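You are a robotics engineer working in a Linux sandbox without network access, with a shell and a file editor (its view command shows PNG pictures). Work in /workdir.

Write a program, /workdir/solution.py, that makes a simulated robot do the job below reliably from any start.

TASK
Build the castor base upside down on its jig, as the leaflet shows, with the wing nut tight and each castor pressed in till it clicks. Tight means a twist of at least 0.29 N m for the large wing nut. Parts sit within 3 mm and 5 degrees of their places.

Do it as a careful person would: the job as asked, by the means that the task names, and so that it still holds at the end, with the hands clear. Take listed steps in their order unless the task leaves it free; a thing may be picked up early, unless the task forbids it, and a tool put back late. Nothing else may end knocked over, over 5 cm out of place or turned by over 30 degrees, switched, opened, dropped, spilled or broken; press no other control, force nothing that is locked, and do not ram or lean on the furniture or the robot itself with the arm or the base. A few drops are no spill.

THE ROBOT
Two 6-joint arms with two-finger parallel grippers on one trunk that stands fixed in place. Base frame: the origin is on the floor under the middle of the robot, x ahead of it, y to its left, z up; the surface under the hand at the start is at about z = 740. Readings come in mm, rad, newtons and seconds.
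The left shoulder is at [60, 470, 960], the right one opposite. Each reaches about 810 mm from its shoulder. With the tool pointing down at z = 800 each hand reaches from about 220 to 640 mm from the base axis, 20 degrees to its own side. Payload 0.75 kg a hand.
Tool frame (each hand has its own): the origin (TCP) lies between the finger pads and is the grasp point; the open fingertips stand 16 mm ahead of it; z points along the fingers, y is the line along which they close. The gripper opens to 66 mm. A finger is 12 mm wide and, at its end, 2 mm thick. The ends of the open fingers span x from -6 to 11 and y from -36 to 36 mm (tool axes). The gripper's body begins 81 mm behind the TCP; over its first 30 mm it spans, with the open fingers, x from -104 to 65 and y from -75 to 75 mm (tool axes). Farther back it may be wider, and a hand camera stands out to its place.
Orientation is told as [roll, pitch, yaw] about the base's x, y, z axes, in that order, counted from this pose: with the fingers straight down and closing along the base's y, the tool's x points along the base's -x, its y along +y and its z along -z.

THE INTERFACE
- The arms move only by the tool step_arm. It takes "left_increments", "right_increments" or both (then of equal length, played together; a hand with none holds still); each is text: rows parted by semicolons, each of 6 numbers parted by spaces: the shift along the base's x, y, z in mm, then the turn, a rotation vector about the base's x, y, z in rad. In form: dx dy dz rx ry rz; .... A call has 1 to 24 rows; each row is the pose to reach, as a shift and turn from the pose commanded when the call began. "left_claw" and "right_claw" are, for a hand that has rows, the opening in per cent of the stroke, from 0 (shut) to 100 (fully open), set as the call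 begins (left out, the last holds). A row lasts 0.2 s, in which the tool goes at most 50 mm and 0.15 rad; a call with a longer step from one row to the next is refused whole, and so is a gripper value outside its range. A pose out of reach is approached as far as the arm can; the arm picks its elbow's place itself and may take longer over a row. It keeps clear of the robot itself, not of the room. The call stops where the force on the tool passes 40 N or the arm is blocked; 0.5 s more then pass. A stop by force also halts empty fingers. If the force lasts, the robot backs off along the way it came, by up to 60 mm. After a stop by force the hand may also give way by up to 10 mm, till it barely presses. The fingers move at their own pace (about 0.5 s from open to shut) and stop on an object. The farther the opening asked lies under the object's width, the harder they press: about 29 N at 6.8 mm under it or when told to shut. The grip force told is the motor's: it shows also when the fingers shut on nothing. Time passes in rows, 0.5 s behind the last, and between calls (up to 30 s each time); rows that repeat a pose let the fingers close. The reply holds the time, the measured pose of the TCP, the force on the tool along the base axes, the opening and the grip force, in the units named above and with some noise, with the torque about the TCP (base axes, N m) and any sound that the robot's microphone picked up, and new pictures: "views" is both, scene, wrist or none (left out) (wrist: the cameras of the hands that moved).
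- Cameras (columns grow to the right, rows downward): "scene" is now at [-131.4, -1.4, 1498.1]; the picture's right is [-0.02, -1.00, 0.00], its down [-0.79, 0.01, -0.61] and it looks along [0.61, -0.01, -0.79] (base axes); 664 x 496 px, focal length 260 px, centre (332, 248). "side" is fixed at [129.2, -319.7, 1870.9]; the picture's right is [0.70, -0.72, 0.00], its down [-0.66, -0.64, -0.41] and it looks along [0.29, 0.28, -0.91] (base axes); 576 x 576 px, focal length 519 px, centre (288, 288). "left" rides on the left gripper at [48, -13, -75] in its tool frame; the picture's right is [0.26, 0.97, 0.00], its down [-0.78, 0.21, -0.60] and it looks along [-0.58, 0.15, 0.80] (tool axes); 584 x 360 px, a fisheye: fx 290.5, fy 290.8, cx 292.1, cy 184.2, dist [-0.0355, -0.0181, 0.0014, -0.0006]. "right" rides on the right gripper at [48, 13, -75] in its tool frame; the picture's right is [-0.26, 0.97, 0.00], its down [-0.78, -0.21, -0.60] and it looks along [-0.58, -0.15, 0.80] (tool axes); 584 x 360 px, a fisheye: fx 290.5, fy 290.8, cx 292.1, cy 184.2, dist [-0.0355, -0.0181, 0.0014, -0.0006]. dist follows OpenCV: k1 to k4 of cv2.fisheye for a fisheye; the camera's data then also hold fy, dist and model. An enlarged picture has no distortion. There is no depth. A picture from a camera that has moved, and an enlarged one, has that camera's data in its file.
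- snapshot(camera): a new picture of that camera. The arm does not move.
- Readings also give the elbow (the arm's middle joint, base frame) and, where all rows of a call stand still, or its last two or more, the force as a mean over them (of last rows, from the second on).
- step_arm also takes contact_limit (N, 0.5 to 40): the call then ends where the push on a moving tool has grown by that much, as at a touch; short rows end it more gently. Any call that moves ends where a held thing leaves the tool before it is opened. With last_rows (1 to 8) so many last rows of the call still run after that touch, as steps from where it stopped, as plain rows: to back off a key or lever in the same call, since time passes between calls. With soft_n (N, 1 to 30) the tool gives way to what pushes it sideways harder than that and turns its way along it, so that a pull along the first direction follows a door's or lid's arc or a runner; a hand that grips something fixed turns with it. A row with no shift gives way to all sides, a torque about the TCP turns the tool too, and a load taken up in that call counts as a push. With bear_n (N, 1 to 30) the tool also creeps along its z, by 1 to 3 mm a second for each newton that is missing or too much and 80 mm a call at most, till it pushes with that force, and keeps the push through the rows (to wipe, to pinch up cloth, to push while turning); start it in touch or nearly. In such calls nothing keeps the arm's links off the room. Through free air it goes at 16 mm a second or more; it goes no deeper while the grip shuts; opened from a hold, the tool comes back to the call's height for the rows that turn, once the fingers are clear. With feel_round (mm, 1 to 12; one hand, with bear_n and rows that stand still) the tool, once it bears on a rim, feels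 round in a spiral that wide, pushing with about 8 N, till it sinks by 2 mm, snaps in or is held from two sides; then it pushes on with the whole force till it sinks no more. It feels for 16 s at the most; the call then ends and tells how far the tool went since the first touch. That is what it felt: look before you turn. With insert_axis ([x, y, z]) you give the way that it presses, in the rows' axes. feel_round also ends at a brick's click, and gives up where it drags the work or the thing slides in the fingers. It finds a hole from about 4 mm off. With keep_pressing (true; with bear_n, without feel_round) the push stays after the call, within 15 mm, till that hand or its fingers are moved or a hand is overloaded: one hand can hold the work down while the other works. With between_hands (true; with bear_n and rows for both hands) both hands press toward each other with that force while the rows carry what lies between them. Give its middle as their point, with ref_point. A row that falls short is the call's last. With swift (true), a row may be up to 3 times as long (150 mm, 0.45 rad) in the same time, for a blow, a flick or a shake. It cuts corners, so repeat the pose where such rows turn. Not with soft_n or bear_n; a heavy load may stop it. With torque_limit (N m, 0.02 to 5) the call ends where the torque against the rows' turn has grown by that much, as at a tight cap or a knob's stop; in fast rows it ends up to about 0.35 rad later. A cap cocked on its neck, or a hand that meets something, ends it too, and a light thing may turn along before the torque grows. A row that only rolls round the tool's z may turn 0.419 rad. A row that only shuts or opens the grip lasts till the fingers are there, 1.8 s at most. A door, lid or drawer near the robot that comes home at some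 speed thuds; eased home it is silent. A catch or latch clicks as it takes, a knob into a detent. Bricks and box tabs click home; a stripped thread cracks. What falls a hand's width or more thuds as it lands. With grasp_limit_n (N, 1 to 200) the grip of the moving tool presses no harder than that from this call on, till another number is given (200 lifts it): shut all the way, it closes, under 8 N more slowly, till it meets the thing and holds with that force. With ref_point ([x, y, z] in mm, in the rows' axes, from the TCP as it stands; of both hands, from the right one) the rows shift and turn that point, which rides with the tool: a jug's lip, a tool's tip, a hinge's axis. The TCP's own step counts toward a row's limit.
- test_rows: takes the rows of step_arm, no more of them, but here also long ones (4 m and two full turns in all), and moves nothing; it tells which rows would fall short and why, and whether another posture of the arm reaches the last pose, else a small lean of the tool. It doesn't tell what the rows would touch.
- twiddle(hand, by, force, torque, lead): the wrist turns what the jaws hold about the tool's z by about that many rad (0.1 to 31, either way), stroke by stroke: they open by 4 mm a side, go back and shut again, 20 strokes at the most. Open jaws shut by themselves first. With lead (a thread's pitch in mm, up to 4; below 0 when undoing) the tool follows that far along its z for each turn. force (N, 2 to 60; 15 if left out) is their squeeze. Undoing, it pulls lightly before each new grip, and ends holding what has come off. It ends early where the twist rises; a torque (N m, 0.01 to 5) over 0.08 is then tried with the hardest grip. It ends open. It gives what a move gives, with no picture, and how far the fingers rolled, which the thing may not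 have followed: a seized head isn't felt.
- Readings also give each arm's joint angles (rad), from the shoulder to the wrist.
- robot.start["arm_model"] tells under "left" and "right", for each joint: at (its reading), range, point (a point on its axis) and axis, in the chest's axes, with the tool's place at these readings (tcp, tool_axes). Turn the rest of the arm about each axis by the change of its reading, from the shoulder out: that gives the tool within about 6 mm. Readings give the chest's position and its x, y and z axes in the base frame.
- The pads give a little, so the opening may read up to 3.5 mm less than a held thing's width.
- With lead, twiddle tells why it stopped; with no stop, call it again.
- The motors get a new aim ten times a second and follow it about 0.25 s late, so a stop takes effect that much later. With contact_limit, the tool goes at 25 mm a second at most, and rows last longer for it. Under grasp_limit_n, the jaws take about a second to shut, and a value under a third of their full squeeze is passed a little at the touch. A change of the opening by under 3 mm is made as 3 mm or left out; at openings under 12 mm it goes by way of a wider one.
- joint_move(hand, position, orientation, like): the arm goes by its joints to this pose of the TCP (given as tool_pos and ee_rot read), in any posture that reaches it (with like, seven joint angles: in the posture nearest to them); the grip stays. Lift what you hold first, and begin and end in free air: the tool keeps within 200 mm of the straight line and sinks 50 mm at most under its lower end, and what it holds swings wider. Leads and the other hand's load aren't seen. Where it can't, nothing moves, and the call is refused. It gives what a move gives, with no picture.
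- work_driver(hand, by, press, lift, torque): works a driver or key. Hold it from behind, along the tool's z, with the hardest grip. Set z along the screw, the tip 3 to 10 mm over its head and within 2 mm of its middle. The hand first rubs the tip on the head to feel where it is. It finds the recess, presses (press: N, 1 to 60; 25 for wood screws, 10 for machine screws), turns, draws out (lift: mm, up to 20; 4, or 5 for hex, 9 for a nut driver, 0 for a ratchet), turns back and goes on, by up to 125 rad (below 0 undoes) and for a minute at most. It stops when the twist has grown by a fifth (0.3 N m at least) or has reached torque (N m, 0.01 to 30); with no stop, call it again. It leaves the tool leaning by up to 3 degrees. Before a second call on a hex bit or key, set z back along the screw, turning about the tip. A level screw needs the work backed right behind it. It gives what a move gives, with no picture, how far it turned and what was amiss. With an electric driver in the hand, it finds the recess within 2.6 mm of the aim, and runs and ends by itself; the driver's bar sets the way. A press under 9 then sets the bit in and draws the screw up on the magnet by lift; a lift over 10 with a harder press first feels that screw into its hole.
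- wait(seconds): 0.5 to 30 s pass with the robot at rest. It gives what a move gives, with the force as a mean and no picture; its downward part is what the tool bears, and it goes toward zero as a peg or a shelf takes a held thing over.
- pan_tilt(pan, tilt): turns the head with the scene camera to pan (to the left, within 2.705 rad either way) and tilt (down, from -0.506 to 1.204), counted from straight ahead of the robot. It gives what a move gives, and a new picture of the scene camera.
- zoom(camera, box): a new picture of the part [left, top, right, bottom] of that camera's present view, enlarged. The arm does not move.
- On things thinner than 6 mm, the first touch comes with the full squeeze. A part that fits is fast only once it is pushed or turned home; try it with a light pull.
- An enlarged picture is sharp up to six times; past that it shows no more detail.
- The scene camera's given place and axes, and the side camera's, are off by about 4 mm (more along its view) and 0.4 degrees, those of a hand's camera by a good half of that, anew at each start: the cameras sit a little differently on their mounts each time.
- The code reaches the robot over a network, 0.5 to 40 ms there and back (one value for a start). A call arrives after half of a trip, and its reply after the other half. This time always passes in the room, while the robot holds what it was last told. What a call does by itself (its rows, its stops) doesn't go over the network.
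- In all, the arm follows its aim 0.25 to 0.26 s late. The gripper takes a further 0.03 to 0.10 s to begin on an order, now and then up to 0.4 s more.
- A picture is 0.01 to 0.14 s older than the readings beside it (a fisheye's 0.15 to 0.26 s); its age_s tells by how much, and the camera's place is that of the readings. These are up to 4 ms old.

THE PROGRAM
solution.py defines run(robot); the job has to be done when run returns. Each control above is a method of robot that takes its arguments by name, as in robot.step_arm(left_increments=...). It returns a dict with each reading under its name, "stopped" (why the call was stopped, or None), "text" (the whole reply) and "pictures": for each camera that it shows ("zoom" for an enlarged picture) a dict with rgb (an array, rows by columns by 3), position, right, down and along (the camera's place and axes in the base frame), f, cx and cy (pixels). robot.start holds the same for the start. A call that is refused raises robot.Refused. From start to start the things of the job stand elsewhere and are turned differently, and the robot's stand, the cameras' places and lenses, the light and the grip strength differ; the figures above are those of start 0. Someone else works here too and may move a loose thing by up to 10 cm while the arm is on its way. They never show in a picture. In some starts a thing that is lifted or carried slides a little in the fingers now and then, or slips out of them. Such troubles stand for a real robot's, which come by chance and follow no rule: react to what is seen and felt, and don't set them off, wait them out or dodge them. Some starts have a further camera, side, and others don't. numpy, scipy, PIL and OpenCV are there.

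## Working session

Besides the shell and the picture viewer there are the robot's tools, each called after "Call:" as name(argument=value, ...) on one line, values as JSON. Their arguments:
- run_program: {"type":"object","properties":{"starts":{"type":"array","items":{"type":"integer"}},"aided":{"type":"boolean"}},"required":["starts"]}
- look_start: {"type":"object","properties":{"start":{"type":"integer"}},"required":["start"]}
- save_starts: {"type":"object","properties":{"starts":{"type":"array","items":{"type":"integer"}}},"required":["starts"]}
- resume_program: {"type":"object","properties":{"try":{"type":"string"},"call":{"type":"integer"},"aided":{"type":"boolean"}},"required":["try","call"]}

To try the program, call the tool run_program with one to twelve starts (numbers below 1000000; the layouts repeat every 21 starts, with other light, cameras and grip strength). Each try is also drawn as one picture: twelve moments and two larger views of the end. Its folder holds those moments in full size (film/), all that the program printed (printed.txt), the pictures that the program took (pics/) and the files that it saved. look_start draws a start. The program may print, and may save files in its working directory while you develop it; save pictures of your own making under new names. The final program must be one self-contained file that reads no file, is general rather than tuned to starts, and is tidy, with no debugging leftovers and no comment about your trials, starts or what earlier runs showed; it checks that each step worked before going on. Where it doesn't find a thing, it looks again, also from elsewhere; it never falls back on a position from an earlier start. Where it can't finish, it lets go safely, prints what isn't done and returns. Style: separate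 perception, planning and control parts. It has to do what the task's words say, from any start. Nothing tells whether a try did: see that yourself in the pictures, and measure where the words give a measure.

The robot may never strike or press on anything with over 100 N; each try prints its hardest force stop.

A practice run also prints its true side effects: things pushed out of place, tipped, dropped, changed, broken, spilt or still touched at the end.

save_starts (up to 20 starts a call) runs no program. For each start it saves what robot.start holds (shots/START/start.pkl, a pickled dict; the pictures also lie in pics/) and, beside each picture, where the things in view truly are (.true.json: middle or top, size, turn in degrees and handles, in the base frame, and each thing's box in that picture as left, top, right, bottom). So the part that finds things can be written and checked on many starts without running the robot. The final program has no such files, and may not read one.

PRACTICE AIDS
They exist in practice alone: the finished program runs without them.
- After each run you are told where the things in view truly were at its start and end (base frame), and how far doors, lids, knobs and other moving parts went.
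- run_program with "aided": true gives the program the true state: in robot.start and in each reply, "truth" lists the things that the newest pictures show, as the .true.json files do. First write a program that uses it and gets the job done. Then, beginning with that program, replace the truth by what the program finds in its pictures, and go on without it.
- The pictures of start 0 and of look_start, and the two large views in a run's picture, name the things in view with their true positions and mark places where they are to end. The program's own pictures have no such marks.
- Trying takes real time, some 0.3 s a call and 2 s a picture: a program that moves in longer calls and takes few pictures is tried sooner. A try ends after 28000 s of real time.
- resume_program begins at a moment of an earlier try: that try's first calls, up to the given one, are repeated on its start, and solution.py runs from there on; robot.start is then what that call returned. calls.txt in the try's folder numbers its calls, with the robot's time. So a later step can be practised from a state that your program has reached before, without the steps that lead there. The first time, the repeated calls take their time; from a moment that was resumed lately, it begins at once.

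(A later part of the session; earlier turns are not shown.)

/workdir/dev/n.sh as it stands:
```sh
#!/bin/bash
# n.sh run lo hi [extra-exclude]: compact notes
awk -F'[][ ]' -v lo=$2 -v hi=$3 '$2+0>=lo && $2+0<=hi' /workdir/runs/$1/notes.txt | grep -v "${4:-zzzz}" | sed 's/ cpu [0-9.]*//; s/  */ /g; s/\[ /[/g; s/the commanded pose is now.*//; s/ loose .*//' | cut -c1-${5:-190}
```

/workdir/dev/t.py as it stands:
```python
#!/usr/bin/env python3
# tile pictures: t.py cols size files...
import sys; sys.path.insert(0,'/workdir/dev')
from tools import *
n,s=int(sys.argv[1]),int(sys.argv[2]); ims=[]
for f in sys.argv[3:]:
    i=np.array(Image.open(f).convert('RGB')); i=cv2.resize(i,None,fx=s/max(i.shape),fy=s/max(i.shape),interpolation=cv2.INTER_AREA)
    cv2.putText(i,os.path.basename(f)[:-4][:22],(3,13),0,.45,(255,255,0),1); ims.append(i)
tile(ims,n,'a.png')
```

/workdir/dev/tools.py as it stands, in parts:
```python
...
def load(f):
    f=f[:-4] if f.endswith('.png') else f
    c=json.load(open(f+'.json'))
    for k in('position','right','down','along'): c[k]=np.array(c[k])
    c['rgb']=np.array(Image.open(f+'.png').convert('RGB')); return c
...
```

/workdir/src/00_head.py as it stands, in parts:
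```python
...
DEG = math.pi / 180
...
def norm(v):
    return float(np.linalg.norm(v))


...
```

```bash
cd /workdir; grep -n "def leaflet_shape" -A14 src/11_parts.py; dev/n.sh 036_start68 426 900 "sync\|find_load\|find_support" 170 | cut -c1-150 | head -120
```

```text
197:def leaflet_shape():
198-    """The leaflet, which leans back on its prop. Origin: the middle of its foot; x: away from the reader."""
199-    leaflet = Shape(6.0, "leaflet")
200-    corners, normal = np.array([(0, 211, 0), (147, 211, 259), (147, -211, 259), (0, -211, 0)]), (-259, 0, 147)
201-    for a, b in zip(corners, np.roll(corners, -1, 0)):
202-        leaflet.line(a, b, normal, normal)
203-    leaflet.solids.append(Solid([*corners, (195, 211, 0), (195, -211, 0)]))
204-    return leaflet
205-
206-
207-DISC_TOP = 16.0
208-
209-
210-def disc_shape():
211-    """The clamp disc. Origin: the middle of its flat side; z: toward the boss."""
[426 479s] find_released washer s0.76 n103 d[-0.3 -0.5 0.7 0.2 -0.3 -0. ] 
[426 479s] seated_slot hub s0.70 n170 d[0. -0.7 0.6 0. 0.2 0. ] 0
[426 479s] FITTED washer 0
[426 479s] MOVE right wing nut [579.4 -253.4 752.5] cost 3.8 
[430 484s] refine wing nut s0.72 n219 d[0.1 0.8 0.4 -0.2 -0.6 -0.2] 
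[430 484s] seated_slot None
[434 488s] grasp 63 tilt 32 q [0.51 0.77 1.55 -0.73 0.45 1.37] miss [-0.4 -0.6 1. -0.1 0. 0.1] width 21.3 of 23.0 F [-4.2 -2.6 2.1]
[435 490s] lift [1.4 1. 32.8 -0. -0.3 0.1] res 4.46
[439 495s] look miss [-0.4 0.2 14.6] rot [-0.5 0.2 -0.4] F [2.9 4.1 0.5] w 21.3 m 93
[445 499s] look miss [0.5 0.9 4.4] rot [0.1 0.1 -0. ] F [0.7 1.3 -0.1] w 21.3 m 113
[448 501s] look miss [0.3 -0.3 6.4] rot [-0.3 0.3 -0. ] F [-5.4 -5.3 -1.9] w 21.3 m 109
[450 502s] look miss [-0.1 -0.1 0.5] rot [-0.1 0.1 0.2] F [-1.6 -2.3 12.2] w 21.3 m 123
[451 503s] release [549.7 9.4 827.5] off [-0.1 -0. 0.5 -0. 0.1 0.2] tilt 33 q [0.75 0.97 0.81 0.15 0.76 -0.12] F [-4. -3.9 10.8]
[455 507s] find_released wing nut s0.70 n218 d[-0.6 0.1 0.6 0.3 -0.4 0.2] 
[455 507s] seated_slot hub s0.76 n156 d[-0.2 -0.5 0.3 0. 0.1 0. ] 0
[455 507s] FITTED wing nut 0
[459 514s] find_leg leg s0.82 n277 d[3.9 -0.1 1.4 -0. -0. 1.9] 
[466 527s] find_nut clamp disc s0.67 n212 d[0.8 1. 0.7 -0. -0.1 -0. ] 7.39
[473 539s] stroke False False
[474 539s] find_nut clamp disc s0.63 n249 d[0.2 -0. 0.5 -1. 0.8 -0. ] 6.24
[478 547s] stroke False False
[479 547s] find_nut clamp disc s0.63 n254 d[-0.6 1.2 1. -0.9 0.9 -0. ] 5.48
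[483 555s] stroke False False
[484 555s] find_nut clamp disc s0.67 n250 d[1.1 0.6 0.8 -0.3 0.1 -0. ] 4.83
[491 566s] stroke False False
[492 566s] find_nut clamp disc s0.68 n245 d[0.9 0.7 0.7 -0.2 -0. -0. ] 3.94
[496 574s] stroke False False
[497 574s] find_nut clamp disc s0.67 n251 d[-0.2 0.7 0.8 -0.8 0.6 -0. ] 3.27
[501 582s] stroke False False
[502 582s] find_nut clamp disc s0.68 n246 d[0.7 1.3 1. -0.2 -0. -0. ] 2.61
[509 594s] stroke False False
[510 594s] find_nut clamp disc s0.67 n240 d[-0.2 1.3 0.6 -0.7 0.6 -0. ] 1.64
[515 603s] stroke False False
[516 603s] find_nut clamp disc s0.67 n246 d[0.6 -1.2 1.3 -1.2 0.7 -0. ] 0.77
[535 621s] stroke True False
[536 621s] find_nut clamp disc s0.70 n253 d[0.7 -0.7 1.3 -1. 0.5 -0. ] -0.09
[555 640s] stroke True False
[556 640s] find_nut clamp disc s0.71 n256 d[0.2 -0.9 0.9 -1. 0.6 -0. ] -0.43
[576 659s] stroke True False
[577 659s] find_nut clamp disc s0.65 n247 d[0.2 -0.8 0.8 -1. 0.6 -0. ] -0.66
[595 676s] stroke True False
[596 676s] find_nut clamp disc s0.65 n266 d[0.6 0.1 1. -0.3 0. -0. ] -0.59
[613 692s] stroke True False
[614 692s] find_nut clamp disc s0.66 n261 d[0.3 -0.1 1.2 -0.4 0. -0. ] -0.67
[631 708s] stroke True False
[632 708s] find_nut clamp disc s0.65 n264 d[0.5 0.3 1. -0.3 -0.1 -0. ] -0.65
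[649 724s] stroke True False
[650 724s] find_nut clamp disc s0.64 n252 d[-0.3 -0.3 0.8 -1.1 0.7 -0. ] -0.66
[667 740s] stroke True False
[668 740s] find_nut clamp disc s0.65 n263 d[-0.1 -0.3 1.1 -1. 0.5 -0. ] -0.61
[674 746s] STOP stopped in row 1 (left hand): the held thing left the tool; 
[686 757s] stroke True False
[687 757s] find_nut clamp disc s0.66 n263 d[-0.2 0.1 0.6 -0.2 0.1 -0. ] -0.63
[704 772s] stroke True False
[705 772s] find_nut clamp disc s0.63 n246 d[-0.1 -0.5 0.6 -0.8 0.5 -0. ] -0.68
[722 788s] stroke True False
[723 788s] find_nut clamp disc s0.66 n259 d[0.5 0.3 0.8 -0.2 0. 0. ] -0.63
[740 804s] stroke True False
[741 804s] find_nut clamp disc s0.63 n245 d[-0.4 -0.5 0.8 -0.9 0.6 -0. ] -0.56
[758 820s] stroke True False
[759 820s] find_nut clamp disc s0.65 n249 d[-0.6 -0.1 0.5 -0.7 0.5 -0. ] -0.70
[776 835s] stroke True False
[777 835s] find_nut clamp disc s0.65 n244 d[-0.2 -0.1 0.5 -0.7 0.5 -0. ] -0.70
[794 851s] stroke True False
[795 851s] find_nut clamp disc s0.65 n244 d[0.5 0.3 0.7 -0.2 0. -0. ] -0.66
[812 866s] stroke True False
[813 866s] find_nut clamp disc s0.64 n251 d[-0.3 -0.4 0.6 -0.8 0.5 -0. ] -0.65
[813 866s] TROUBLE Trouble the wing nut does not come down ['tighten', 'run']
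[833 882s] overview turned -82.9 fitted 8 missing {}
[837 891s] find_leg leg s0.82 n275 d[2.6 1. 1.2 0. 0. 0.7] 
[845 901s] find_nut clamp disc s0.64 n226 d[0.6 0.3 0.6 -0. -0.2 0. ] -0.31
[858 914s] stroke True True
[859 914s] find_nut clamp disc s0.65 n256 d[0.4 0.3 0.4 -0.5 0.4 -0. ] -0.53
[863 924s] MOVE right bush [468. -336.2 763. ] cost 0.3 
[867 929s] refine bush s0.73 n151 d[0. 2.6 2.6 0. -0.2 -0. ] 
[867 929s] seated_slot None
[870 932s] grasp 165 tilt 0 q [0.31 0.53 1.77 0.04 0.81 2.22] miss [0.7 0.2 1.3 0.1 -0.1 0.2] width 23.5 of 25.0 F [1.4 1.1 6.7]
[871 934s] lift [-1.3 -0.7 29.3 -0.1 0.1 0.1] res 5.95
[875 938s] look miss [-0.6 -5.7 30.4] rot [-0.4 0.7 1.2] F [0.4 -0.3 -1.5] w 23.5 m 96
[882 943s] look miss [-0.8 -0.5 26.5] rot [-0.3 0.6 0.1] F [-1.7 -2.8 -0.6] w 23.5 m 109
[888 947s] look miss [-0.8 0.1 26.6] rot [-0.4 0.2 0.3] F [0.7 1.6 -1.1] w 23.5 m 110
[894 951s] look miss [-0.3 0.3 25.9] rot [-0.2 0.2 0. ] F [2. 1.9 -0.5] w 23.5 m 111
[896 952s] look miss [-0.3 -0.6 12.9] rot [-0.4 -0.4 0.1] F [1. 2. 2.4] w 23.5 m 123
[897 954s] release [371.5 -71. 777.8] off [0.1 -0.7 6.4 -0.2 -0.1 0.1] tilt 0 q [0.9 0.68 1.36 0.03 1.06 1.86] F [1.6 1.7 1.7]
```

```bash
cd /workdir; cat > dev/strokes.py <<'E'
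import sys; sys.path.insert(0,'/workdir/dev')
from lib import *
run,lo,hi=sys.argv[1],int(sys.argv[2]),int(sys.argv[3])
L=pickle.load(open(f'runs/{run}/log.pkl','rb'))
for e in L:
    if 'reply' in e and lo<=e['n']<=hi and e['name']=='step_arm':
        side='left' if 'left_increments' in e['args'] else 'right'; r=e['reply']; oth='right' if side=='left' else 'left'
        rows=e['args'][side+'_increments'].split(';'); last=np.array(rows[-1].split(),float)
        print(e['n'],e['where'][-4:-2],'d%.1f'%(norm(last[3:])/DEG),'q6 %.1f'%(r[side+'_joint angles'][6]/DEG),'pos',np.array(r[side+'_tool_pos']),'w',r[side+'_grip_width'],'T',r[side+'_torque'],'F',r[side+'_ft_force'],'| ',np.array(r[oth+'_tool_pos']),r[oth+'_grip_width'],r.get('heard') or '')
E
python3 dev/strokes.py 036_start68 536 596 | cut -c1-220; python3 dev/strokes.py 036_start68 838 859| cut -c1-220;  python3 dev/t.py 4 320 runs/036_start68/s/0{536,556,577,596,614,632,650,668,687,705,845,859}.jpg
```

```text
537 ['stroke', 'roll'] d60.7 q6 60.4 pos [550.3  20.1 849.5] w 65.8 T [-0.12, -0.07, -0.02] F [-2.0, 2.5, -0.2] |  [ 578.9 -183.8  804. ] 32.8 
538 ['stroke', 'roll'] d14.3 q6 46.7 pos [550.   20.6 848.9] w 26.0 T [0.07, 0.1, 0.0] F [1.9, -0.8, -0.4] |  [ 579.  -183.8  804. ] 32.8 
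539 ['stroke', 'roll'] d14.3 q6 32.4 pos [550.   20.7 848.9] w 25.7 T [0.01, -0.06, 0.01] F [-2.1, 2.2, -1.0] |  [ 579.  -183.8  804. ] 32.8 
540 ['stroke', 'roll'] d14.3 q6 18.2 pos [549.8  19.9 849.2] w 26.0 T [0.08, 0.13, 0.07] F [1.8, -1.8, -0.2] |  [ 579.  -183.8  804. ] 32.8 
541 ['stroke', 'roll'] d14.3 q6 3.9 pos [548.8  17.8 851.2] w 26.0 T [-0.14, -0.09, 0.04] F [-5.1, 3.7, -0.3] |  [ 579.  -183.7  804.1] 32.8 
542 ['stroke', 'roll'] d14.3 q6 -10.1 pos [548.8  16.9 851.5] w 26.0 T [-0.11, -0.04, 0.03] F [-3.3, 3.5, -0.2] |  [ 579.  -183.7  804.1] 32.8 
543 ['stroke', 'roll'] d14.3 q6 -24.8 pos [548.5  16.5 851.6] w 26.2 T [0.01, -0.04, 0.08] F [-0.8, -0.1, 1.3] |  [ 579.  -183.7  804.1] 32.8 
544 ['stroke', 'roll'] d14.3 q6 -39.1 pos [547.8  16.2 851.3] w 26.2 T [-0.09, -0.02, 0.02] F [-0.5, 0.6, 0.6] |  [ 579.  -183.7  804.1] 32.8 
545 ['stroke', 'roll'] d14.3 q6 -53.1 pos [546.9  15.8 850.3] w 26.4 T [0.02, 0.07, 0.06] F [0.0, -1.3, 1.7] |  [ 579.  -183.8  804.1] 32.8 
546 ['stroke', 'roll'] d14.3 q6 -67.7 pos [545.5  16.4 849.7] w 26.4 T [0.08, 0.14, 0.08] F [-0.6, 0.6, 1.3] |  [ 579.  -183.8  804.1] 32.8 
547 ['stroke', 'roll'] d14.3 q6 -81.7 pos [544.7  16.7 849.7] w 27.1 T [-0.01, 0.02, 0.08] F [-4.6, 2.4, 1.1] |  [ 579.  -183.9  804. ] 32.8 
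548 ['stroke', 'roll'] d14.3 q6 -95.5 pos [544.5  17.  848.8] w 27.5 T [-0.02, 0.1, 0.12] F [-7.8, 6.4, 0.1] |  [ 579.  -183.9  804. ] 32.8 
549 ['stroke', 'roll'] d14.3 q6 -110.2 pos [544.6  17.7 847.2] w 27.5 T [0.02, 0.15, 0.14] F [-5.3, 4.5, 1.2] |  [ 579.  -184.   803.9] 32.8 
550 ['stroke', 'roll'] d14.3 q6 -124.4 pos [544.8  18.9 847.1] w 27.1 T [0.07, 0.08, 0.1] F [-5.3, 4.1, -1.0] |  [ 578.9 -183.9  803.9] 32.8 
551 ['stroke', 'roll'] d14.3 q6 -139.0 pos [545.4  19.8 847.7] w 26.4 T [-0.09, 0.07, 0.12] F [-12.9, 11.8, -2.4] |  [ 578.9 -183.9  803.8] 32.8 
552 ['stroke', 'roll'] d14.3 q6 -153.0 pos [546.2  20.  848.2] w 26.4 T [0.1, 0.22, 0.13] F [-5.9, 6.7, 0.1] |  [ 578.8 -183.9  803.8] 32.8 
553 ['stroke', 'roll'] d14.3 q6 -167.4 pos [547.   20.6 849.3] w 27.1 T [0.01, 0.26, 0.11] F [-7.3, 6.6, 5.8] |  [ 578.8 -184.   803.7] 32.8 
554 ['stroke', 'roll'] d12.6 q6 -156.3 pos [549.9  19.7 851.4] w 65.8 T [0.09, 0.07, 0.02] F [2.2, -2.1, -0.5] |  [ 578.8 -183.8  803.7] 32.8 
555 ['stroke', 'roll'] d155.9 q6 -0.3 pos [549.2  19.8 849.4] w 65.8 T [-0.05, 0.02, 0.0] F [-3.5, 3.0, -1.0] |  [ 578.8 -183.7  803.8] 32.8 
557 ['stroke', 'roll'] d63.0 q6 62.8 pos [550.   19.9 851.4] w 65.8 T [0.07, 0.03, 0.01] F [1.5, -1.4, -0.2] |  [ 578.8 -183.7  803.8] 32.8 
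558 ['stroke', 'roll'] d14.3 q6 49.0 pos [551.7  21.3 851.5] w 26.0 T [0.15, 0.04, 0.01] F [1.7, -1.1, 0.0] |  [ 578.8 -183.8  803.8] 32.8 
559 ['stroke', 'roll'] d14.3 q6 34.7 pos [550.6  19.5 851.8] w 26.0 T [0.06, 0.1, 0.03] F [4.2, -3.4, 1.8] |  [ 578.8 -183.8  803.8] 32.8 
560 ['stroke', 'roll'] d14.3 q6 20.7 pos [550.2  19.3 850.8] w 25.7 T [0.08, 0.12, 0.0] F [3.7, -2.8, 0.2] |  [ 578.8 -183.8  803.8] 32.8 
561 ['stroke', 'roll'] d14.3 q6 6.6 pos [550.2  17.7 851.4] w 26.4 T [-0.04, -0.02, 0.07] F [3.4, -2.7, 0.8] |  [ 578.8 -183.7  803.9] 32.8 
562 ['stroke', 'roll'] d14.3 q6 -7.2 pos [549.4  17.1 851.8] w 26.4 T [-0.16, 0.0, 0.09] F [0.1, -0.9, 1.8] |  [ 578.8 -183.6  803.9] 32.8 
563 ['stroke', 'roll'] d14.3 q6 -20.7 pos [549.3  16.5 852.5] w 27.1 T [-0.03, 0.12, 0.26] F [0.1, -0.2, 2.2] |  [ 578.8 -183.6  803.9] 32.8 
564 ['stroke', 'roll'] d6.9 q6 -29.5 pos [547.6  14.7 853.2] w 25.7 T [0.05, -0.04, 0.01] F [3.8, -3.7, 0.7] |  [ 578.7 -183.5  803.8] 32.8 
565 ['stroke', 'roll'] d14.3 q6 -43.6 pos [544.7  10.7 852.7] w 25.5 T [-0.02, -0.02, 0.04] F [1.8, -3.2, 0.6] |  [ 578.7 -183.4  803.9] 32.8 
566 ['stroke', 'roll'] d14.3 q6 -57.9 pos [541.4   7.5 853. ] w 25.7 T [0.04, 0.03, 0.03] F [5.2, -8.5, 1.3] |  [ 578.7 -183.4  803.9] 32.8 
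567 ['stroke', 'roll'] d14.3 q6 -72.2 pos [537.4   4.2 852.4] w 25.7 T [0.14, 0.11, 0.08] F [1.6, -6.6, 4.5] |  [ 578.7 -183.4  803.9] 32.8 
568 ['stroke', 'roll'] d14.3 q6 -86.3 pos [533.    1.1 851.7] w 26.2 T [-0.06, -0.07, 0.13] F [-4.5, -0.7, -0.1] |  [ 578.7 -183.4  803.9] 32.8 
569 ['stroke', 'roll'] d14.3 q6 -99.9 pos [528.8  -1.4 850.4] w 26.6 T [0.1, 0.14, 0.22] F [-4.5, -2.9, 2.6] |  [ 578.7 -183.5  803.9] 32.8 
570 ['stroke', 'roll'] d14.3 q6 -115.3 pos [527.6  -2.2 850.4] w 25.5 T [0.08, 0.18, 0.08] F [-4.5, -2.1, 1.5] |  [ 578.7 -183.4  803.9] 32.8 
571 ['stroke', 'roll'] d14.3 q6 -129.7 pos [532.6   0.2 851. ] w 25.5 T [-0.07, -0.03, 0.07] F [-0.6, -4.3, 0.5] |  [ 578.7 -183.4  804. ] 32.8 
572 ['stroke', 'roll'] d14.3 q6 -144.3 pos [531.6  -0.  851.5] w 25.5 T [0.11, 0.12, 0.06] F [-0.7, -4.0, 2.6] |  [ 578.7 -183.4  804. ] 32.8 
573 ['stroke', 'roll'] d14.3 q6 -158.6 pos [544.4  13.7 851.8] w 25.7 T [0.04, 0.14, -0.01] F [1.1, -0.9, 0.5] |  [ 578.7 -183.4  804. ] 32.8 
574 ['stroke', 'roll'] d10.3 q6 -168.8 pos [550.3  19.8 852. ] w 25.7 T [-0.05, -0.06, -0.02] F [-2.8, 2.6, -0.5] |  [ 578.7 -183.4  804. ] 32.8 
575 ['stroke', 'roll'] d11.8 q6 -157.6 pos [550.6  19.2 852.8] w 65.8 T [0.04, 0.03, -0.02] F [2.1, -2.0, 0.2] |  [ 578.7 -183.4  804. ] 32.8 
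576 ['stroke', 'roll'] d157.2 q6 -0.3 pos [550.6  18.8 852.1] w 65.8 T [0.02, -0.03, 0.03] F [0.3, -0.6, -0.4] |  [ 578.7 -183.4  804. ] 32.8 
578 ['stroke', 'roll'] d33.2 q6 33.1 pos [550.   19.4 851.8] w 65.8 T [-0.05, -0.03, 0.01] F [-2.3, 2.1, 0.7] |  [ 578.7 -183.4  804. ] 32.8 
579 ['stroke', 'roll'] d14.3 q6 19.2 pos [550.   19.8 852.4] w 25.7 T [-0.03, 0.05, -0.03] F [-3.6, 3.3, -1.0] |  [ 578.8 -183.4  804. ] 32.8 
580 ['stroke', 'roll'] d14.3 q6 4.7 pos [550.3  18.6 851. ] w 25.7 T [0.09, 0.07, -0.02] F [5.2, -4.6, -0.3] |  [ 578.8 -183.4  804. ] 32.8 
581 ['stroke', 'roll'] d14.3 q6 -9.4 pos [550.2  18.5 850.9] w 25.7 T [0.02, -0.05, 0.0] F [1.4, -0.5, 0.5] |  [ 578.8 -183.4  804.1] 32.8 
582 ['stroke', 'roll'] d14.3 q6 -22.8 pos [548.7  16.7 851.2] w 26.4 T [0.04, 0.0, 0.17] F [1.7, -1.2, 1.5] |  [ 578.7 -183.4  804.1] 32.8 
583 ['stroke', 'roll'] d14.3 q6 -35.2 pos [548.5  15.9 852. ] w 27.5 T [-0.14, -0.11, 0.53] F [-1.6, -0.1, 2.3] |  [ 578.7 -183.3  804. ] 32.8 
584 ['stroke', 'roll'] d6.9 q6 -45.0 pos [545.7  13.9 852.2] w 25.7 T [-0.05, -0.04, 0.02] F [-0.6, -0.7, -0.5] |  [ 578.7 -183.3  803.9] 32.8 
585 ['stroke', 'roll'] d14.3 q6 -59.1 pos [542.5  10.6 852.4] w 26.0 T [-0.03, -0.08, 0.06] F [0.0, -2.6, -0.3] |  [ 578.7 -183.3  803.9] 32.8 
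586 ['stroke', 'roll'] d14.3 q6 -73.4 pos [539.2   7.  852.4] w 26.2 T [-0.02, -0.09, 0.03] F [-0.3, -2.7, -0.5] |  [ 578.7 -183.4  803.9] 32.8 
587 ['stroke', 'roll'] d14.3 q6 -87.2 pos [535.4   3.9 851.9] w 26.2 T [0.02, 0.03, 0.14] F [-1.2, -4.8, 2.4] |  [ 578.7 -183.4  803.9] 32.8 
588 ['stroke', 'roll'] d14.3 q6 -101.8 pos [532.5   1.4 851.8] w 25.7 T [0.03, 0.01, 0.07] F [-2.4, -3.7, 0.9] |  [ 578.7 -183.4  803.9] 32.8 
589 ['stroke', 'roll'] d14.3 q6 -116.4 pos [535.4   3.2 852.3] w 25.5 T [-0.01, 0.11, 0.02] F [2.5, -5.8, 1.5] |  [ 578.7 -183.3  804. ] 32.8 
590 ['stroke', 'roll'] d14.3 q6 -131.0 pos [536.9   4.3 852.8] w 25.5 T [0.08, 0.1, 0.04] F [0.1, -3.5, 1.4] |  [ 578.7 -183.3  804. ] 32.8 
591 ['stroke', 'roll'] d14.3 q6 -144.9 pos [534.8   3.9 852.9] w 25.5 T [-0.01, 0.04, 0.07] F [-5.9, 1.5, 0.4] |  [ 578.7 -183.3  804. ] 32.8 
592 ['stroke', 'roll'] d14.3 q6 -159.9 pos [549.7  18.6 853.4] w 25.7 T [0.01, -0.04, 0.02] F [-2.6, 1.9, -0.8] |  [ 578.7 -183.3  804. ] 32.8 
593 ['stroke', 'roll'] d9.2 q6 -168.9 pos [550.6  18.9 853.2] w 25.7 T [-0.11, -0.03, -0.02] F [-2.7, 1.9, -0.7] |  [ 578.7 -183.3  804. ] 32.8 
594 ['stroke', 'roll'] d11.6 q6 -157.7 pos [549.4  18.9 851.8] w 65.8 T [0.0, 0.07, -0.02] F [1.0, -0.1, -0.4] |  [ 578.7 -183.3  804. ] 32.8 
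595 ['stroke', 'roll'] d157.4 q6 0.2 pos [550.4  19.3 852.1] w 65.8 T [-0.08, -0.05, -0.02] F [-6.3, 5.0, 0.2] |  [ 578.7 -183.3  804. ] 32.8 
838 ['reach', 'travel'] d0.9 q6 126.4 pos [ 575.2 -183.7  835.9] w 59.6 T [0.02, 0.11, 0.0] F [-6.2, -3.6, 0.2] |  [ 324.7  551.9 1079.8] 66.0 
839 ['reach', 'settle'] d0.7 q6 126.0 pos [ 577.1 -182.   837.7] w 59.6 T [-0.05, -0.01, 0.05] F [-5.2, -2.7, -0.1] |  [ 324.7  551.9 1079.8] 66.0 
840 ['line', 'trace'] d1.3 q6 125.1 pos [ 577.7 -182.7  798.4] w 59.6 T [-0.04, 0.13, 0.05] F [0.7, 1.7, 0.8] |  [ 324.7  551.9 1079.9] 66.0 
841 ['step', 'tighten'] d0.0 q6 124.5 pos [ 577.2 -182.6  798. ] w 33.0 T [-0.05, -0.21, -0.04] F [-4.9, -3.2, 2.9] |  [ 324.7  552.  1079.9] 66.0 
842 ['tighten', 'travel'] d65.6 q6 2.1 pos [541.1  16.3 872.5] w 66.0 T [-0.08, -0.05, 0.0] F [-7.2, 6.7, -0.5] |  [ 577.3 -182.6  798. ] 33.0 
844 ['step', 'tighten'] d0.0 q6 1.5 pos [546.6  18.8 876.2] w 66.0 T [-0.02, -0.08, -0.02] F [-3.2, 3.6, -0.3] |  [ 577.3 -182.6  798. ] 33.0 
846 ['line', 'trace'] d1.2 q6 1.8 pos [546.5  19.1 836.7] w 66.0 T [0.13, 0.04, -0.01] F [0.9, -0.8, 2.2] |  [ 577.4 -182.6  798. ] 33.0 
847 ['lower', 'settle'] d0.9 q6 1.6 pos [547.7  19.1 840.6] w 66.0 T [-0.06, -0.1, 0.02] F [-7.4, 6.3, -0.6] |  [ 577.4 -182.6  798. ] 33.0 
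848 ['lower', 'settle'] d0.3 q6 1.6 pos [547.4  19.6 837.4] w 66.0 T [0.12, 0.05, -0.02] F [5.0, -4.0, 0.4] |  [ 577.4 -182.5  798. ] 33.0 
849 ['stroke', 'roll'] d17.5 q6 19.1 pos [547.6  20.1 836. ] w 66.0 T [0.02, 0.06, 0.02] F [4.5, -4.2, 1.0] |  [ 577.4 -182.5  798. ] 33.0 
850 ['stroke', 'roll'] d14.3 q6 5.5 pos [547.8  20.5 836.1] w 26.0 T [0.12, 0.06, 0.03] F [2.8, -2.7, 1.1] |  [ 577.7 -183.2  797.9] 33.0 
851 ['stroke', 'roll'] d14.3 q6 -8.9 pos [547.1  19.  836.7] w 26.2 T [-0.09, -0.06, 0.0] F [-0.2, 1.3, 0.5] |  [ 577.8 -183.1  797.9] 33.0 
852 ['stroke', 'roll'] d14.3 q6 -22.7 pos [546.6  19.3 836.4] w 27.5 T [-0.09, -0.02, 0.03] F [-1.1, 0.8, 2.3] |  [ 577.8 -183.1  797.9] 33.0 
853 ['stroke', 'roll'] d14.3 q6 -36.5 pos [546.   17.8 837.3] w 28.2 T [-0.01, 0.08, 0.23] F [3.6, -3.9, 2.4] |  [ 577.8 -183.1  797.9] 33.0 
854 ['stroke', 'roll'] d14.3 q6 -47.8 pos [545.9  18.1 837.7] w 28.6 T [-0.13, 0.19, 0.48] F [-0.7, -1.6, 5.7] |  [ 577.9 -183.6  797.6] 33.0 
855 ['stroke', 'roll'] d6.9 q6 -53.8 pos [545.7  18.4 837.7] w 28.4 T [-0.3, 0.26, 0.66] F [-2.3, -0.6, 4.6] |  [ 577.9 -183.6  797.6] 33.0 
856 ['stroke', 'roll'] d6.9 q6 -59.8 pos [545.6  18.8 837.7] w 28.6 T [-0.11, 0.6, 0.8] F [0.1, -2.1, 7.9] |  [ 577.8 -183.7  797.5] 33.0 
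857 ['stroke', 'roll'] d17.5 q6 -48.9 pos [546.9  20.5 838.4] w 65.6 T [0.07, 0.11, 0.02] F [1.0, -0.8, -0.2] |  [ 577.8 -183.5  797.7] 33.0 
858 ['stroke', 'roll'] d48.4 q6 -0.3 pos [547.7  20.9 838.8] w 65.6 T [-0.09, 0.01, -0.03] F [-2.6, 3.0, 0.1] |  [ 577.8 -183.5  797.7] 33.0 
```

View /workdir/viz/a.png

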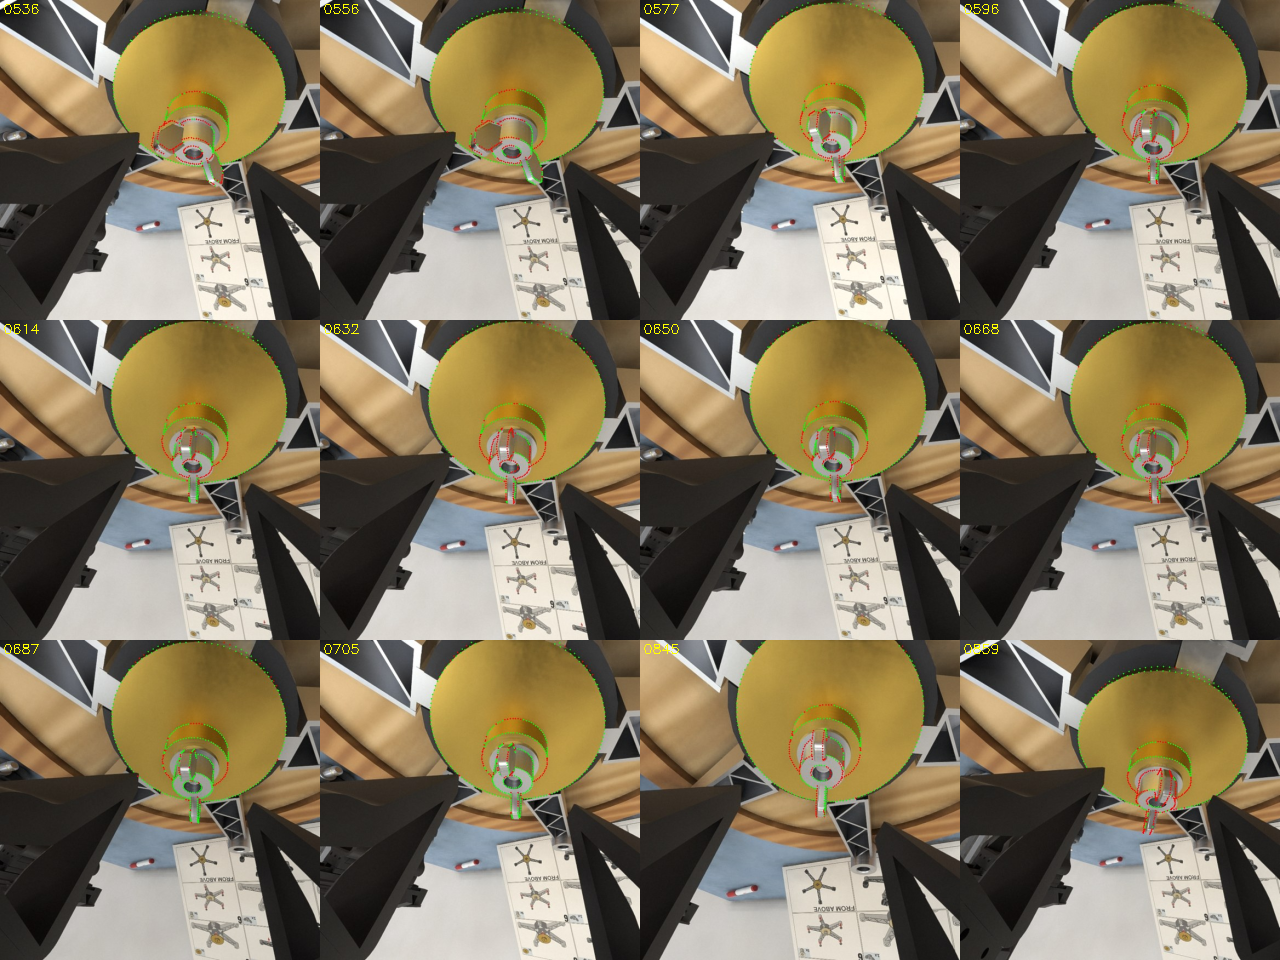

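```bash
cd /workdir; python3 dev/strokes.py 036_start68 460 520 | cut -c1-150; dev/n.sh 036_start68 456 520 "find" | head; cat src/30_kin.py
```

```text
460 ['reach', 'travel'] d1.8 q6 124.1 pos [ 577.8 -184.8  797.3] w 60.5 T [0.04, -0.06, -0.06] F [-6.7, -2.5, 0.2] |  [ 324.8  552.5 1079.5] 57.2 
461 ['line', 'trace'] d1.6 q6 124.4 pos [ 577.4 -184.2  797.9] w 60.5 T [0.02, -0.05, -0.04] F [-0.7, 0.5, -1.9] |  [ 324.8  552.5 1079.5] 57.2 
462 ['step', 'tighten'] d0.0 q6 124.6 pos [ 577.3 -184.4  798.2] w 33.0 T [-0.12, -0.02, 0.0] F [1.6, -0.5, 0.0] |  [ 324.8  552.5 1079.5] 57.2 
463 ['tighten', 'travel'] d65.3 q6 1.3 pos [545.8  17.8 871.1] w 66.0 T [0.05, 0.11, -0.03] F [1.2, -1.5, 2.4] |  [ 577.9 -184.4  799.6] 33.0 
465 ['step', 'tighten'] d0.0 q6 1.5 pos [547.1  17.8 875.3] w 66.0 T [0.1, 0.08, 0.03] F [4.9, -4.3, 1.3] |  [ 578.  -184.4  799.9] 33.0 
467 ['line', 'trace'] d1.2 q6 1.9 pos [546.4  19.2 842.2] w 66.0 T [0.05, 0.11, -0.04] F [0.8, -0.3, 0.9] |  [ 578.  -184.4  800.1] 33.0 
468 ['lower', 'settle'] d1.1 q6 2.0 pos [546.6  19.8 841.1] w 66.0 T [0.02, 0.06, 0.0] F [-0.2, 0.0, -0.8] |  [ 578.  -184.2  800.2] 33.0 
469 ['lower', 'settle'] d0.4 q6 2.0 pos [547.6  19.4 843.7] w 66.0 T [-0.04, -0.14, 0.01] F [-4.6, 5.7, -0.9] |  [ 578.1 -184.2  800.3] 33.0 
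470 ['stroke', 'roll'] d78.7 q6 80.0 pos [547.9  17.9 846.4] w 66.0 T [-0.03, -0.1, 0.0] F [-5.0, 4.8, -0.2] |  [ 578.1 -184.1  800.4] 33.0 
471 ['stroke', 'roll'] d110.8 q6 -169.1 pos [549.   19.1 848.4] w 26.2 T [-0.09, -0.07, 0.03] F [-7.0, 6.4, -0.5] |  [ 578.4 -184.1  801. ] 32.8 
472 ['stroke', 'roll'] d11.4 q6 -157.9 pos [549.5  19.3 848.6] w 66.0 T [-0.13, -0.06, 0.0] F [-6.2, 6.0, 0.9] |  [ 578.5 -184.   801.2] 32.8 
473 ['stroke', 'roll'] d157.7 q6 -0.1 pos [550.3  18.7 848.5] w 66.0 T [0.03, 0.07, 0.02] F [3.1, -2.8, 1.2] |  [ 578.5 -184.   801.5] 32.8 
475 ['stroke', 'roll'] d48.1 q6 48.1 pos [549.3  19.7 847.3] w 66.0 T [-0.02, -0.07, -0.03] F [-1.6, 0.8, 0.1] |  [ 578.6 -184.2  801.7] 32.8 
476 ['stroke', 'roll'] d142.8 q6 -168.7 pos [550.2  18.5 848.7] w 23.3 T [-0.08, -0.11, 0.02] F [-4.1, 3.2, -0.3] |  [ 578.7 -184.1  802.1] 32.8 
477 ['stroke', 'roll'] d11.8 q6 -157.8 pos [549.9  18.4 848.9] w 66.0 T [-0.05, -0.03, 0.02] F [1.6, -1.8, 0.1] |  [ 578.7 -184.2  802.1] 32.8 
478 ['stroke', 'roll'] d157.3 q6 -0.2 pos [548.8  20.5 846.5] w 66.0 T [-0.14, -0.04, 0.01] F [-4.7, 4.7, 0.0] |  [ 578.7 -184.1  802.5] 32.8 
480 ['stroke', 'roll'] d51.6 q6 51.3 pos [549.9  19.5 848.1] w 66.0 T [-0.01, 0.01, 0.0] F [0.6, -1.3, 1.2] |  [ 578.7 -184.1  802.6] 32.8 
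481 ['stroke', 'roll'] d139.4 q6 -168.0 pos [549.3  19.9 849.8] w 26.4 T [0.02, 0.19, 0.07] F [-1.2, 1.1, 1.7] |  [ 578.7 -184.1  802.8] 32.8 
482 ['stroke', 'roll'] d12.5 q6 -156.7 pos [550.2  19.6 847.8] w 66.0 T [-0.07, -0.06, 0.01] F [1.6, -0.5, -0.1] |  [ 578.7 -184.1  802.9] 32.8 
483 ['stroke', 'roll'] d156.6 q6 -0.3 pos [549.3  20.5 847.7] w 66.0 T [0.03, 0.1, -0.01] F [0.6, 0.2, 0.1] |  [ 578.7 -184.1  803. ] 32.8 
485 ['line', 'trace'] d2.0 q6 0.9 pos [547.3  20.8 840.4] w 66.0 T [0.08, 0.04, -0.02] F [1.2, -2.1, 1.5] |  [ 578.7 -184.1  803. ] 32.8 
486 ['lower', 'settle'] d1.0 q6 1.8 pos [547.8  21.5 839.4] w 66.0 T [-0.04, 0.02, 0.0] F [-5.2, 4.4, -0.4] |  [ 578.9 -184.1  802.9] 32.8 
487 ['lower', 'settle'] d0.8 q6 1.8 pos [548.3  19.9 841.8] w 66.0 T [-0.01, 0.04, -0.02] F [-5.5, 4.6, -0.9] |  [ 578.9 -184.1  802.9] 32.8 
488 ['stroke', 'roll'] d54.6 q6 55.9 pos [549.6  18.  844.6] w 66.0 T [-0.11, -0.03, 0.0] F [-4.1, 4.3, -0.4] |  [ 578.9 -184.1  802.9] 32.8 
489 ['stroke', 'roll'] d134.8 q6 -168.7 pos [550.7  18.9 846. ] w 24.2 T [-0.12, -0.08, 0.03] F [-5.8, 5.5, -0.4] |  [ 579.  -184.1  803.1] 32.8 
490 ['stroke', 'roll'] d11.8 q6 -157.6 pos [549.9  18.7 846.2] w 66.0 T [-0.1, -0.07, -0.03] F [-6.1, 7.3, 0.0] |  [ 579.  -184.1  803.2] 32.8 
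491 ['stroke', 'roll'] d157.2 q6 -0.3 pos [549.5  18.4 843.4] w 66.0 T [0.03, -0.02, 0.0] F [-2.7, 3.7, -0.1] |  [ 579.  -184.   803.2] 32.8 
493 ['stroke', 'roll'] d49.3 q6 49.1 pos [550.3  17.8 846.6] w 66.0 T [-0.03, -0.02, -0.01] F [-6.4, 4.7, -0.1] |  [ 579.  -184.   803.3] 32.8 
494 ['stroke', 'roll'] d141.7 q6 -168.5 pos [550.5  19.2 846.7] w 26.2 T [0.0, 0.08, 0.02] F [-1.8, 2.5, 0.1] |  [ 579.  -184.1  803.3] 32.8 
495 ['stroke', 'roll'] d12.1 q6 -157.2 pos [550.9  18.2 847.4] w 66.0 T [-0.12, -0.1, 0.01] F [-7.0, 6.7, -0.1] |  [ 579.  -184.1  803.3] 32.8 
496 ['stroke', 'roll'] d156.9 q6 -0.5 pos [550.6  17.9 846.2] w 66.0 T [-0.07, -0.12, -0.02] F [-2.4, 1.9, 0.1] |  [ 579.  -184.   803.4] 32.8 
498 ['stroke', 'roll'] d53.9 q6 53.5 pos [549.8  18.2 845.5] w 66.0 T [0.09, 0.08, 0.0] F [-0.4, 0.0, 0.9] |  [ 579.  -184.   803.4] 32.8 
499 ['stroke', 'roll'] d137.1 q6 -168.5 pos [550.3  19.4 847.1] w 26.2 T [0.17, 0.06, 0.04] F [0.6, -0.7, 0.8] |  [ 579.  -184.1  803.4] 32.8 
500 ['stroke', 'roll'] d11.9 q6 -157.7 pos [550.2  18.7 847.6] w 66.0 T [-0.1, -0.1, 0.0] F [-7.9, 6.4, -0.9] |  [ 578.8 -183.8  803.6] 32.8 
501 ['stroke', 'roll'] d157.1 q6 -0.5 pos [549.9  17.8 846.9] w 66.0 T [-0.06, -0.1, -0.02] F [-4.1, 3.1, -0.5] |  [ 578.9 -183.8  803.6] 32.8 
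503 ['line', 'trace'] d2.3 q6 1.3 pos [547.1  19.6 834. ] w 66.0 T [-0.02, -0.13, 0.03] F [-4.6, 3.8, 0.4] |  [ 578.9 -183.8  803.6] 32.8 
504 ['lower', 'settle'] d0.8 q6 1.8 pos [548.5  18.5 840. ] w 66.0 T [0.04, 0.0, 0.01] F [-3.5, 2.3, -0.7] |  [ 578.9 -183.8  803.7] 32.8 
505 ['lower', 'settle'] d0.8 q6 1.6 pos [547.6  19.8 839.6] w 66.0 T [-0.14, -0.06, 0.02] F [-1.7, 1.6, 0.3] |  [ 578.9 -183.8  803.7] 32.8 
506 ['stroke', 'roll'] d51.2 q6 52.4 pos [547.3  19.8 839.5] w 66.0 T [-0.01, -0.08, 0.04] F [-4.1, 3.1, -0.5] |  [ 578.9 -183.8  803.7] 32.8 
507 ['stroke', 'roll'] d138.3 q6 -168.9 pos [547.3  19.2 841.6] w 26.2 T [-0.09, -0.07, 0.0] F [-3.8, 3.3, -0.1] |  [ 578.8 -183.7  803.7] 32.8 
508 ['stroke', 'roll'] d11.7 q6 -157.7 pos [547.3  19.2 843. ] w 66.0 T [0.0, 0.04, 0.01] F [-2.9, 2.3, 0.7] |  [ 578.9 -183.7  803.8] 32.8 
509 ['stroke', 'roll'] d157.4 q6 -0.6 pos [546.   20.  839.2] w 66.0 T [-0.08, -0.1, -0.02] F [-6.3, 6.0, -0.2] |  [ 578.9 -183.7  803.8] 32.8 
511 ['line', 'trace'] d2.7 q6 1.8 pos [547.5  19.2 839.1] w 66.0 T [0.02, 0.12, 0.0] F [9.2, -9.1, -1.7] |  [ 578.9 -183.7  803.8] 32.8 
512 ['stroke', 'roll'] d48.7 q6 50.4 pos [547.4  19.5 839.1] w 66.0 T [0.01, 0.1, 0.02] F [9.6, -9.4, -1.7] |  [ 578.9 -183.7  803.9] 32.8 
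513 ['stroke', 'roll'] d140.6 q6 -168.6 pos [550.5  20.4 845.9] w 25.3 T [-0.05, 0.02, 0.07] F [2.5, -1.6, -1.8] |  [ 578.9 -183.8  803.9] 32.8 
514 ['stroke', 'roll'] d12.0 q6 -157.2 pos [550.6  20.7 845.8] w 65.3 T [-0.01, 0.02, 0.01] F [5.0, -3.5, -0.7] |  [ 578.9 -183.8  803.9] 32.8 
515 ['stroke', 'roll'] d157.0 q6 -0.6 pos [548.9  20.4 844. ] w 65.3 T [-0.03, 0.02, 0.01] F [1.6, -1.0, -0.8] |  [ 578.9 -183.7  803.9] 32.8 
517 ['stroke', 'roll'] d58.4 q6 58.2 pos [548.8  21.  844.7] w 65.3 T [0.01, 0.08, -0.03] F [-1.7, 1.3, -2.0] |  [ 578.9 -183.7  804. ] 32.8 
518 ['stroke', 'roll'] d14.3 q6 43.9 pos [549.4  20.9 845.7] w 26.4 T [0.05, 0.02, -0.04] F [1.6, -0.9, 0.3] |  [ 579.  -183.8  804. ] 32.8 
519 ['stroke', 'roll'] d14.3 q6 30.1 pos [549.6  20.6 846.1] w 26.4 T [-0.03, -0.01, -0.02] F [-2.6, 2.9, -1.4] |  [ 579.  -183.8  804. ] 32.8 
520 ['stroke', 'roll'] d14.3 q6 15.8 pos [549.1  19.6 847.2] w 26.4 T [-0.13, -0.1, 0.03] F [-4.0, 2.9, -2.3] |  [ 579.  -183.7  804. ] 32.8 
[457 513s] sync right moved [-0.2 -0.6 1.3 -0.2 0.1 -0. ] bias was [0.1 0.1 0.2 0. -0.2 -0. ] miss [-0.8 -1.1 -0.8 -0.1 0.4 0.1] strength 14.0 res 3.6 True
[464 526s] sync left moved [0.1 1. 3.9 0.1 0.2 0.3] bias was [0.1 -0. 0.2 0. -0.2 -0.1] miss [-1.7 -0.8 2.4 0. 0.2 -0.1] strength 14.0 res 2.5 True
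[473 539s] stroke False False
[478 547s] stroke False False
[483 555s] stroke False False
[491 566s] stroke False False
[496 574s] stroke False False
[501 582s] stroke False False
[509 594s] stroke False False
[515 603s] stroke False False


# ======================================================================================
# Planning
# ======================================================================================

class Chain:
    """The kinematics of one arm: waist, shoulder, elbow, forearm roll, wrist pitch and roll.

    Joint angles are always the ones that the motors read; offsets and base say how the arm truly
    stands. The wrist is kept bent to one side, since the arm gets stuck where it is straight.
    Most methods take stacks of angles or poses as well.
    """

    UPPER, FORE, HAND = np.array([59.55, 0.0, 300.0]), 300.0, 199.75
    JOINTS = [0, 1, 3, 4, 5, 6]             # the readings have a seventh, unused, joint
    AXES = np.array([EZ, EY, EY, EZ, EY, EZ])
    CROSS = np.cross(np.eye(3), AXES[:, None])
    SPARE = np.array([0.05, 0.005, 0.25, 0.3, 0.03, 0.12])      # what a plan leaves of each range
    STIFFNESS = np.array([50, 300, 300, 12.5, 115, 8.4])        # N m for each rad
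    MASSES = np.array([0.82, 1.12, 0.44])   # kg, as if at the elbow, the wrist and the TCP

    def __init__(self, model, chest):
        self.shoulder = np.array(chest, float).round() + model["point"][1]
        self.outward = np.sign(self.shoulder[1])
        self.signs = np.where(self.AXES[:, 2] > 0, model["axis"][0][2], 1.0)
        self.stops = np.array(model["range"])[self.JOINTS].T + [[0.004], [-0.004]]
        self.low, self.high = self.stops + [[0.056], [-0.056]]
        self.high[1], self.low[2], self.low[4] = self.stops[1, 1], 0.3, 0.17
        self.offsets, self.base = np.zeros(6), np.eye(4)
        self.strength = 14.0                # the burden (N m) under which the shoulder can just rise

    def links(self, q):
        """The rotation after each joint, and the places of the elbow, the wrist and the TCP."""
        angles = (q * self.signs)[..., None, None]
        own = np.eye(3) + np.sin(angles) * self.CROSS + (1 - np.cos(angles)) * (self.CROSS @ self.CROSS)
        turns = list(itertools.accumulate(np.moveaxis(own, -3, 0), np.matmul))
        elbow = self.shoulder + turns[1] @ self.UPPER
        wrist = elbow + turns[2][..., 2] * self.FORE
        return turns, elbow, wrist, wrist + turns[5][..., 2] * self.HAND

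    def reading(self, q):
        """The pose that the robot reads at these joint angles."""
        turns, _, _, tcp = self.links(q)
        return frame(turns[5], tcp)

    def forward(self, q):
        """The true pose at these joint angles."""
        return self.base @ self.reading(q + self.offsets)

    def jacobian(self, q):
        turns, elbow, wrist, tcp = self.links(q)
        axes = np.einsum("jab,jb->ja", np.array(turns), self.AXES) * self.signs[:, None]
        return np.c_[np.cross(axes, tcp - np.array([self.shoulder] * 2 + [elbow] + [wrist] * 3)), axes].T

    def angles(self, reading):
        """The joint angles, elbow up, at which the robot reads a pose; stretched if it is too far."""
        wrist = reading[..., :3, 3] - reading[..., :3, 2] * self.HAND - self.shoulder
        (x, y, z), upper = np.moveaxis(wrist, -1, 0), norm(self.UPPER)
        cosine = (x * x + y * y + z * z - upper ** 2 - self.FORE ** 2) / (2 * upper * self.FORE)
        bend, crank = np.arccos(np.clip(cosine, -1, 1)), math.atan2(self.UPPER[0], self.UPPER[2])
        waist = np.arctan2(y, x)
        slope = np.arctan2(np.hypot(x, y), z) - np.arctan2(np.sin(bend), upper / self.FORE + np.cos(bend))
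        rest = turn(EY, -slope - bend) @ turn(EZ, -waist) @ reading
        return self.signs * np.stack([
            waist, slope - crank, bend + crank, np.arctan2(rest[..., 1, 2], rest[..., 0, 2]),
            np.arccos(np.clip(rest[..., 2, 2], -1, 1)), np.arctan2(rest[..., 2, 1], -rest[..., 2, 0])], -1)

    def solve(self, pose):
        """The joint angles for a true pose, whether they are within the ranges or not."""
        return self.angles(inverse(self.base) @ pose) - self.offsets

    def allows(self, q, spare=0.0):
        return ((q > self.low + spare) & (q < self.high - spare)).all(-1)

    def burden(self, q, mass):
        """The torque on the shoulder from the weight of the arm and of a mass in its hand."""
        turns, *places = self.links(q)
        levers = ((np.array(places) - self.shoulder) * turns[0][..., 0]).sum(-1)
        return GRAVITY * (self.MASSES + [0, 0, mass]) @ levers

    def reserve(self, q, mass):
        return self.strength - self.burden(q, mass)

    def toward(self, pose, last, mass):
        """The joint angles for a pose, coming from others near them.

        Where a joint is at the end of its range or strength the rest stand in, and the tool leans.
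        """
        q, weights = last + wrap(self.solve(pose) - last), np.array([1, 1, 1, 20, 20, 20])
        low, high = np.minimum(self.low - 0.03, last), np.maximum(np.minimum(self.high + 0.03, self.stops[1]), last)
        low[1] = last[1] if self.reserve(last, mass) < 0 else low[1]
        free = (q >= low) & (q <= high)
        if not free.all():
            q = np.where(free, last, np.clip(q, low, high))
            for _ in range(4):
                slopes = self.jacobian(q) * free * weights[:, None]
                step = np.linalg.lstsq(slopes, difference(pose, self.forward(q)) * weights, rcond=None)[0]
                q = np.clip(q + np.clip(step, -0.3, 0.3), low, high)
        return q

    def strain(self, q, mass=0.0):
        """How ill a posture suits fine work: stretched, twisted, burdened or near the end of a range."""
        room = np.minimum(q - self.low, self.high - q)
        cost = ((np.maximum(1.15 - q[..., 2], 0) / 0.34) ** 2 + (q[..., 3] / 2.2) ** 2
                + (np.maximum(0.7 - q[..., 4], 0) / 0.3) ** 2 + (np.maximum(0.13 - room[..., 1], 0) / 0.07) ** 2
                + ((np.maximum(0.25 - room[..., 4:], 0) / 0.2) ** 2).sum(-1))
        if mass > 0.1:
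            cost += np.clip((0.8 - self.reserve(q, mass)) / 0.45, 0, 1.8) ** 2
        return np.where(self.allows(q, self.SPARE), cost, np.inf)
```

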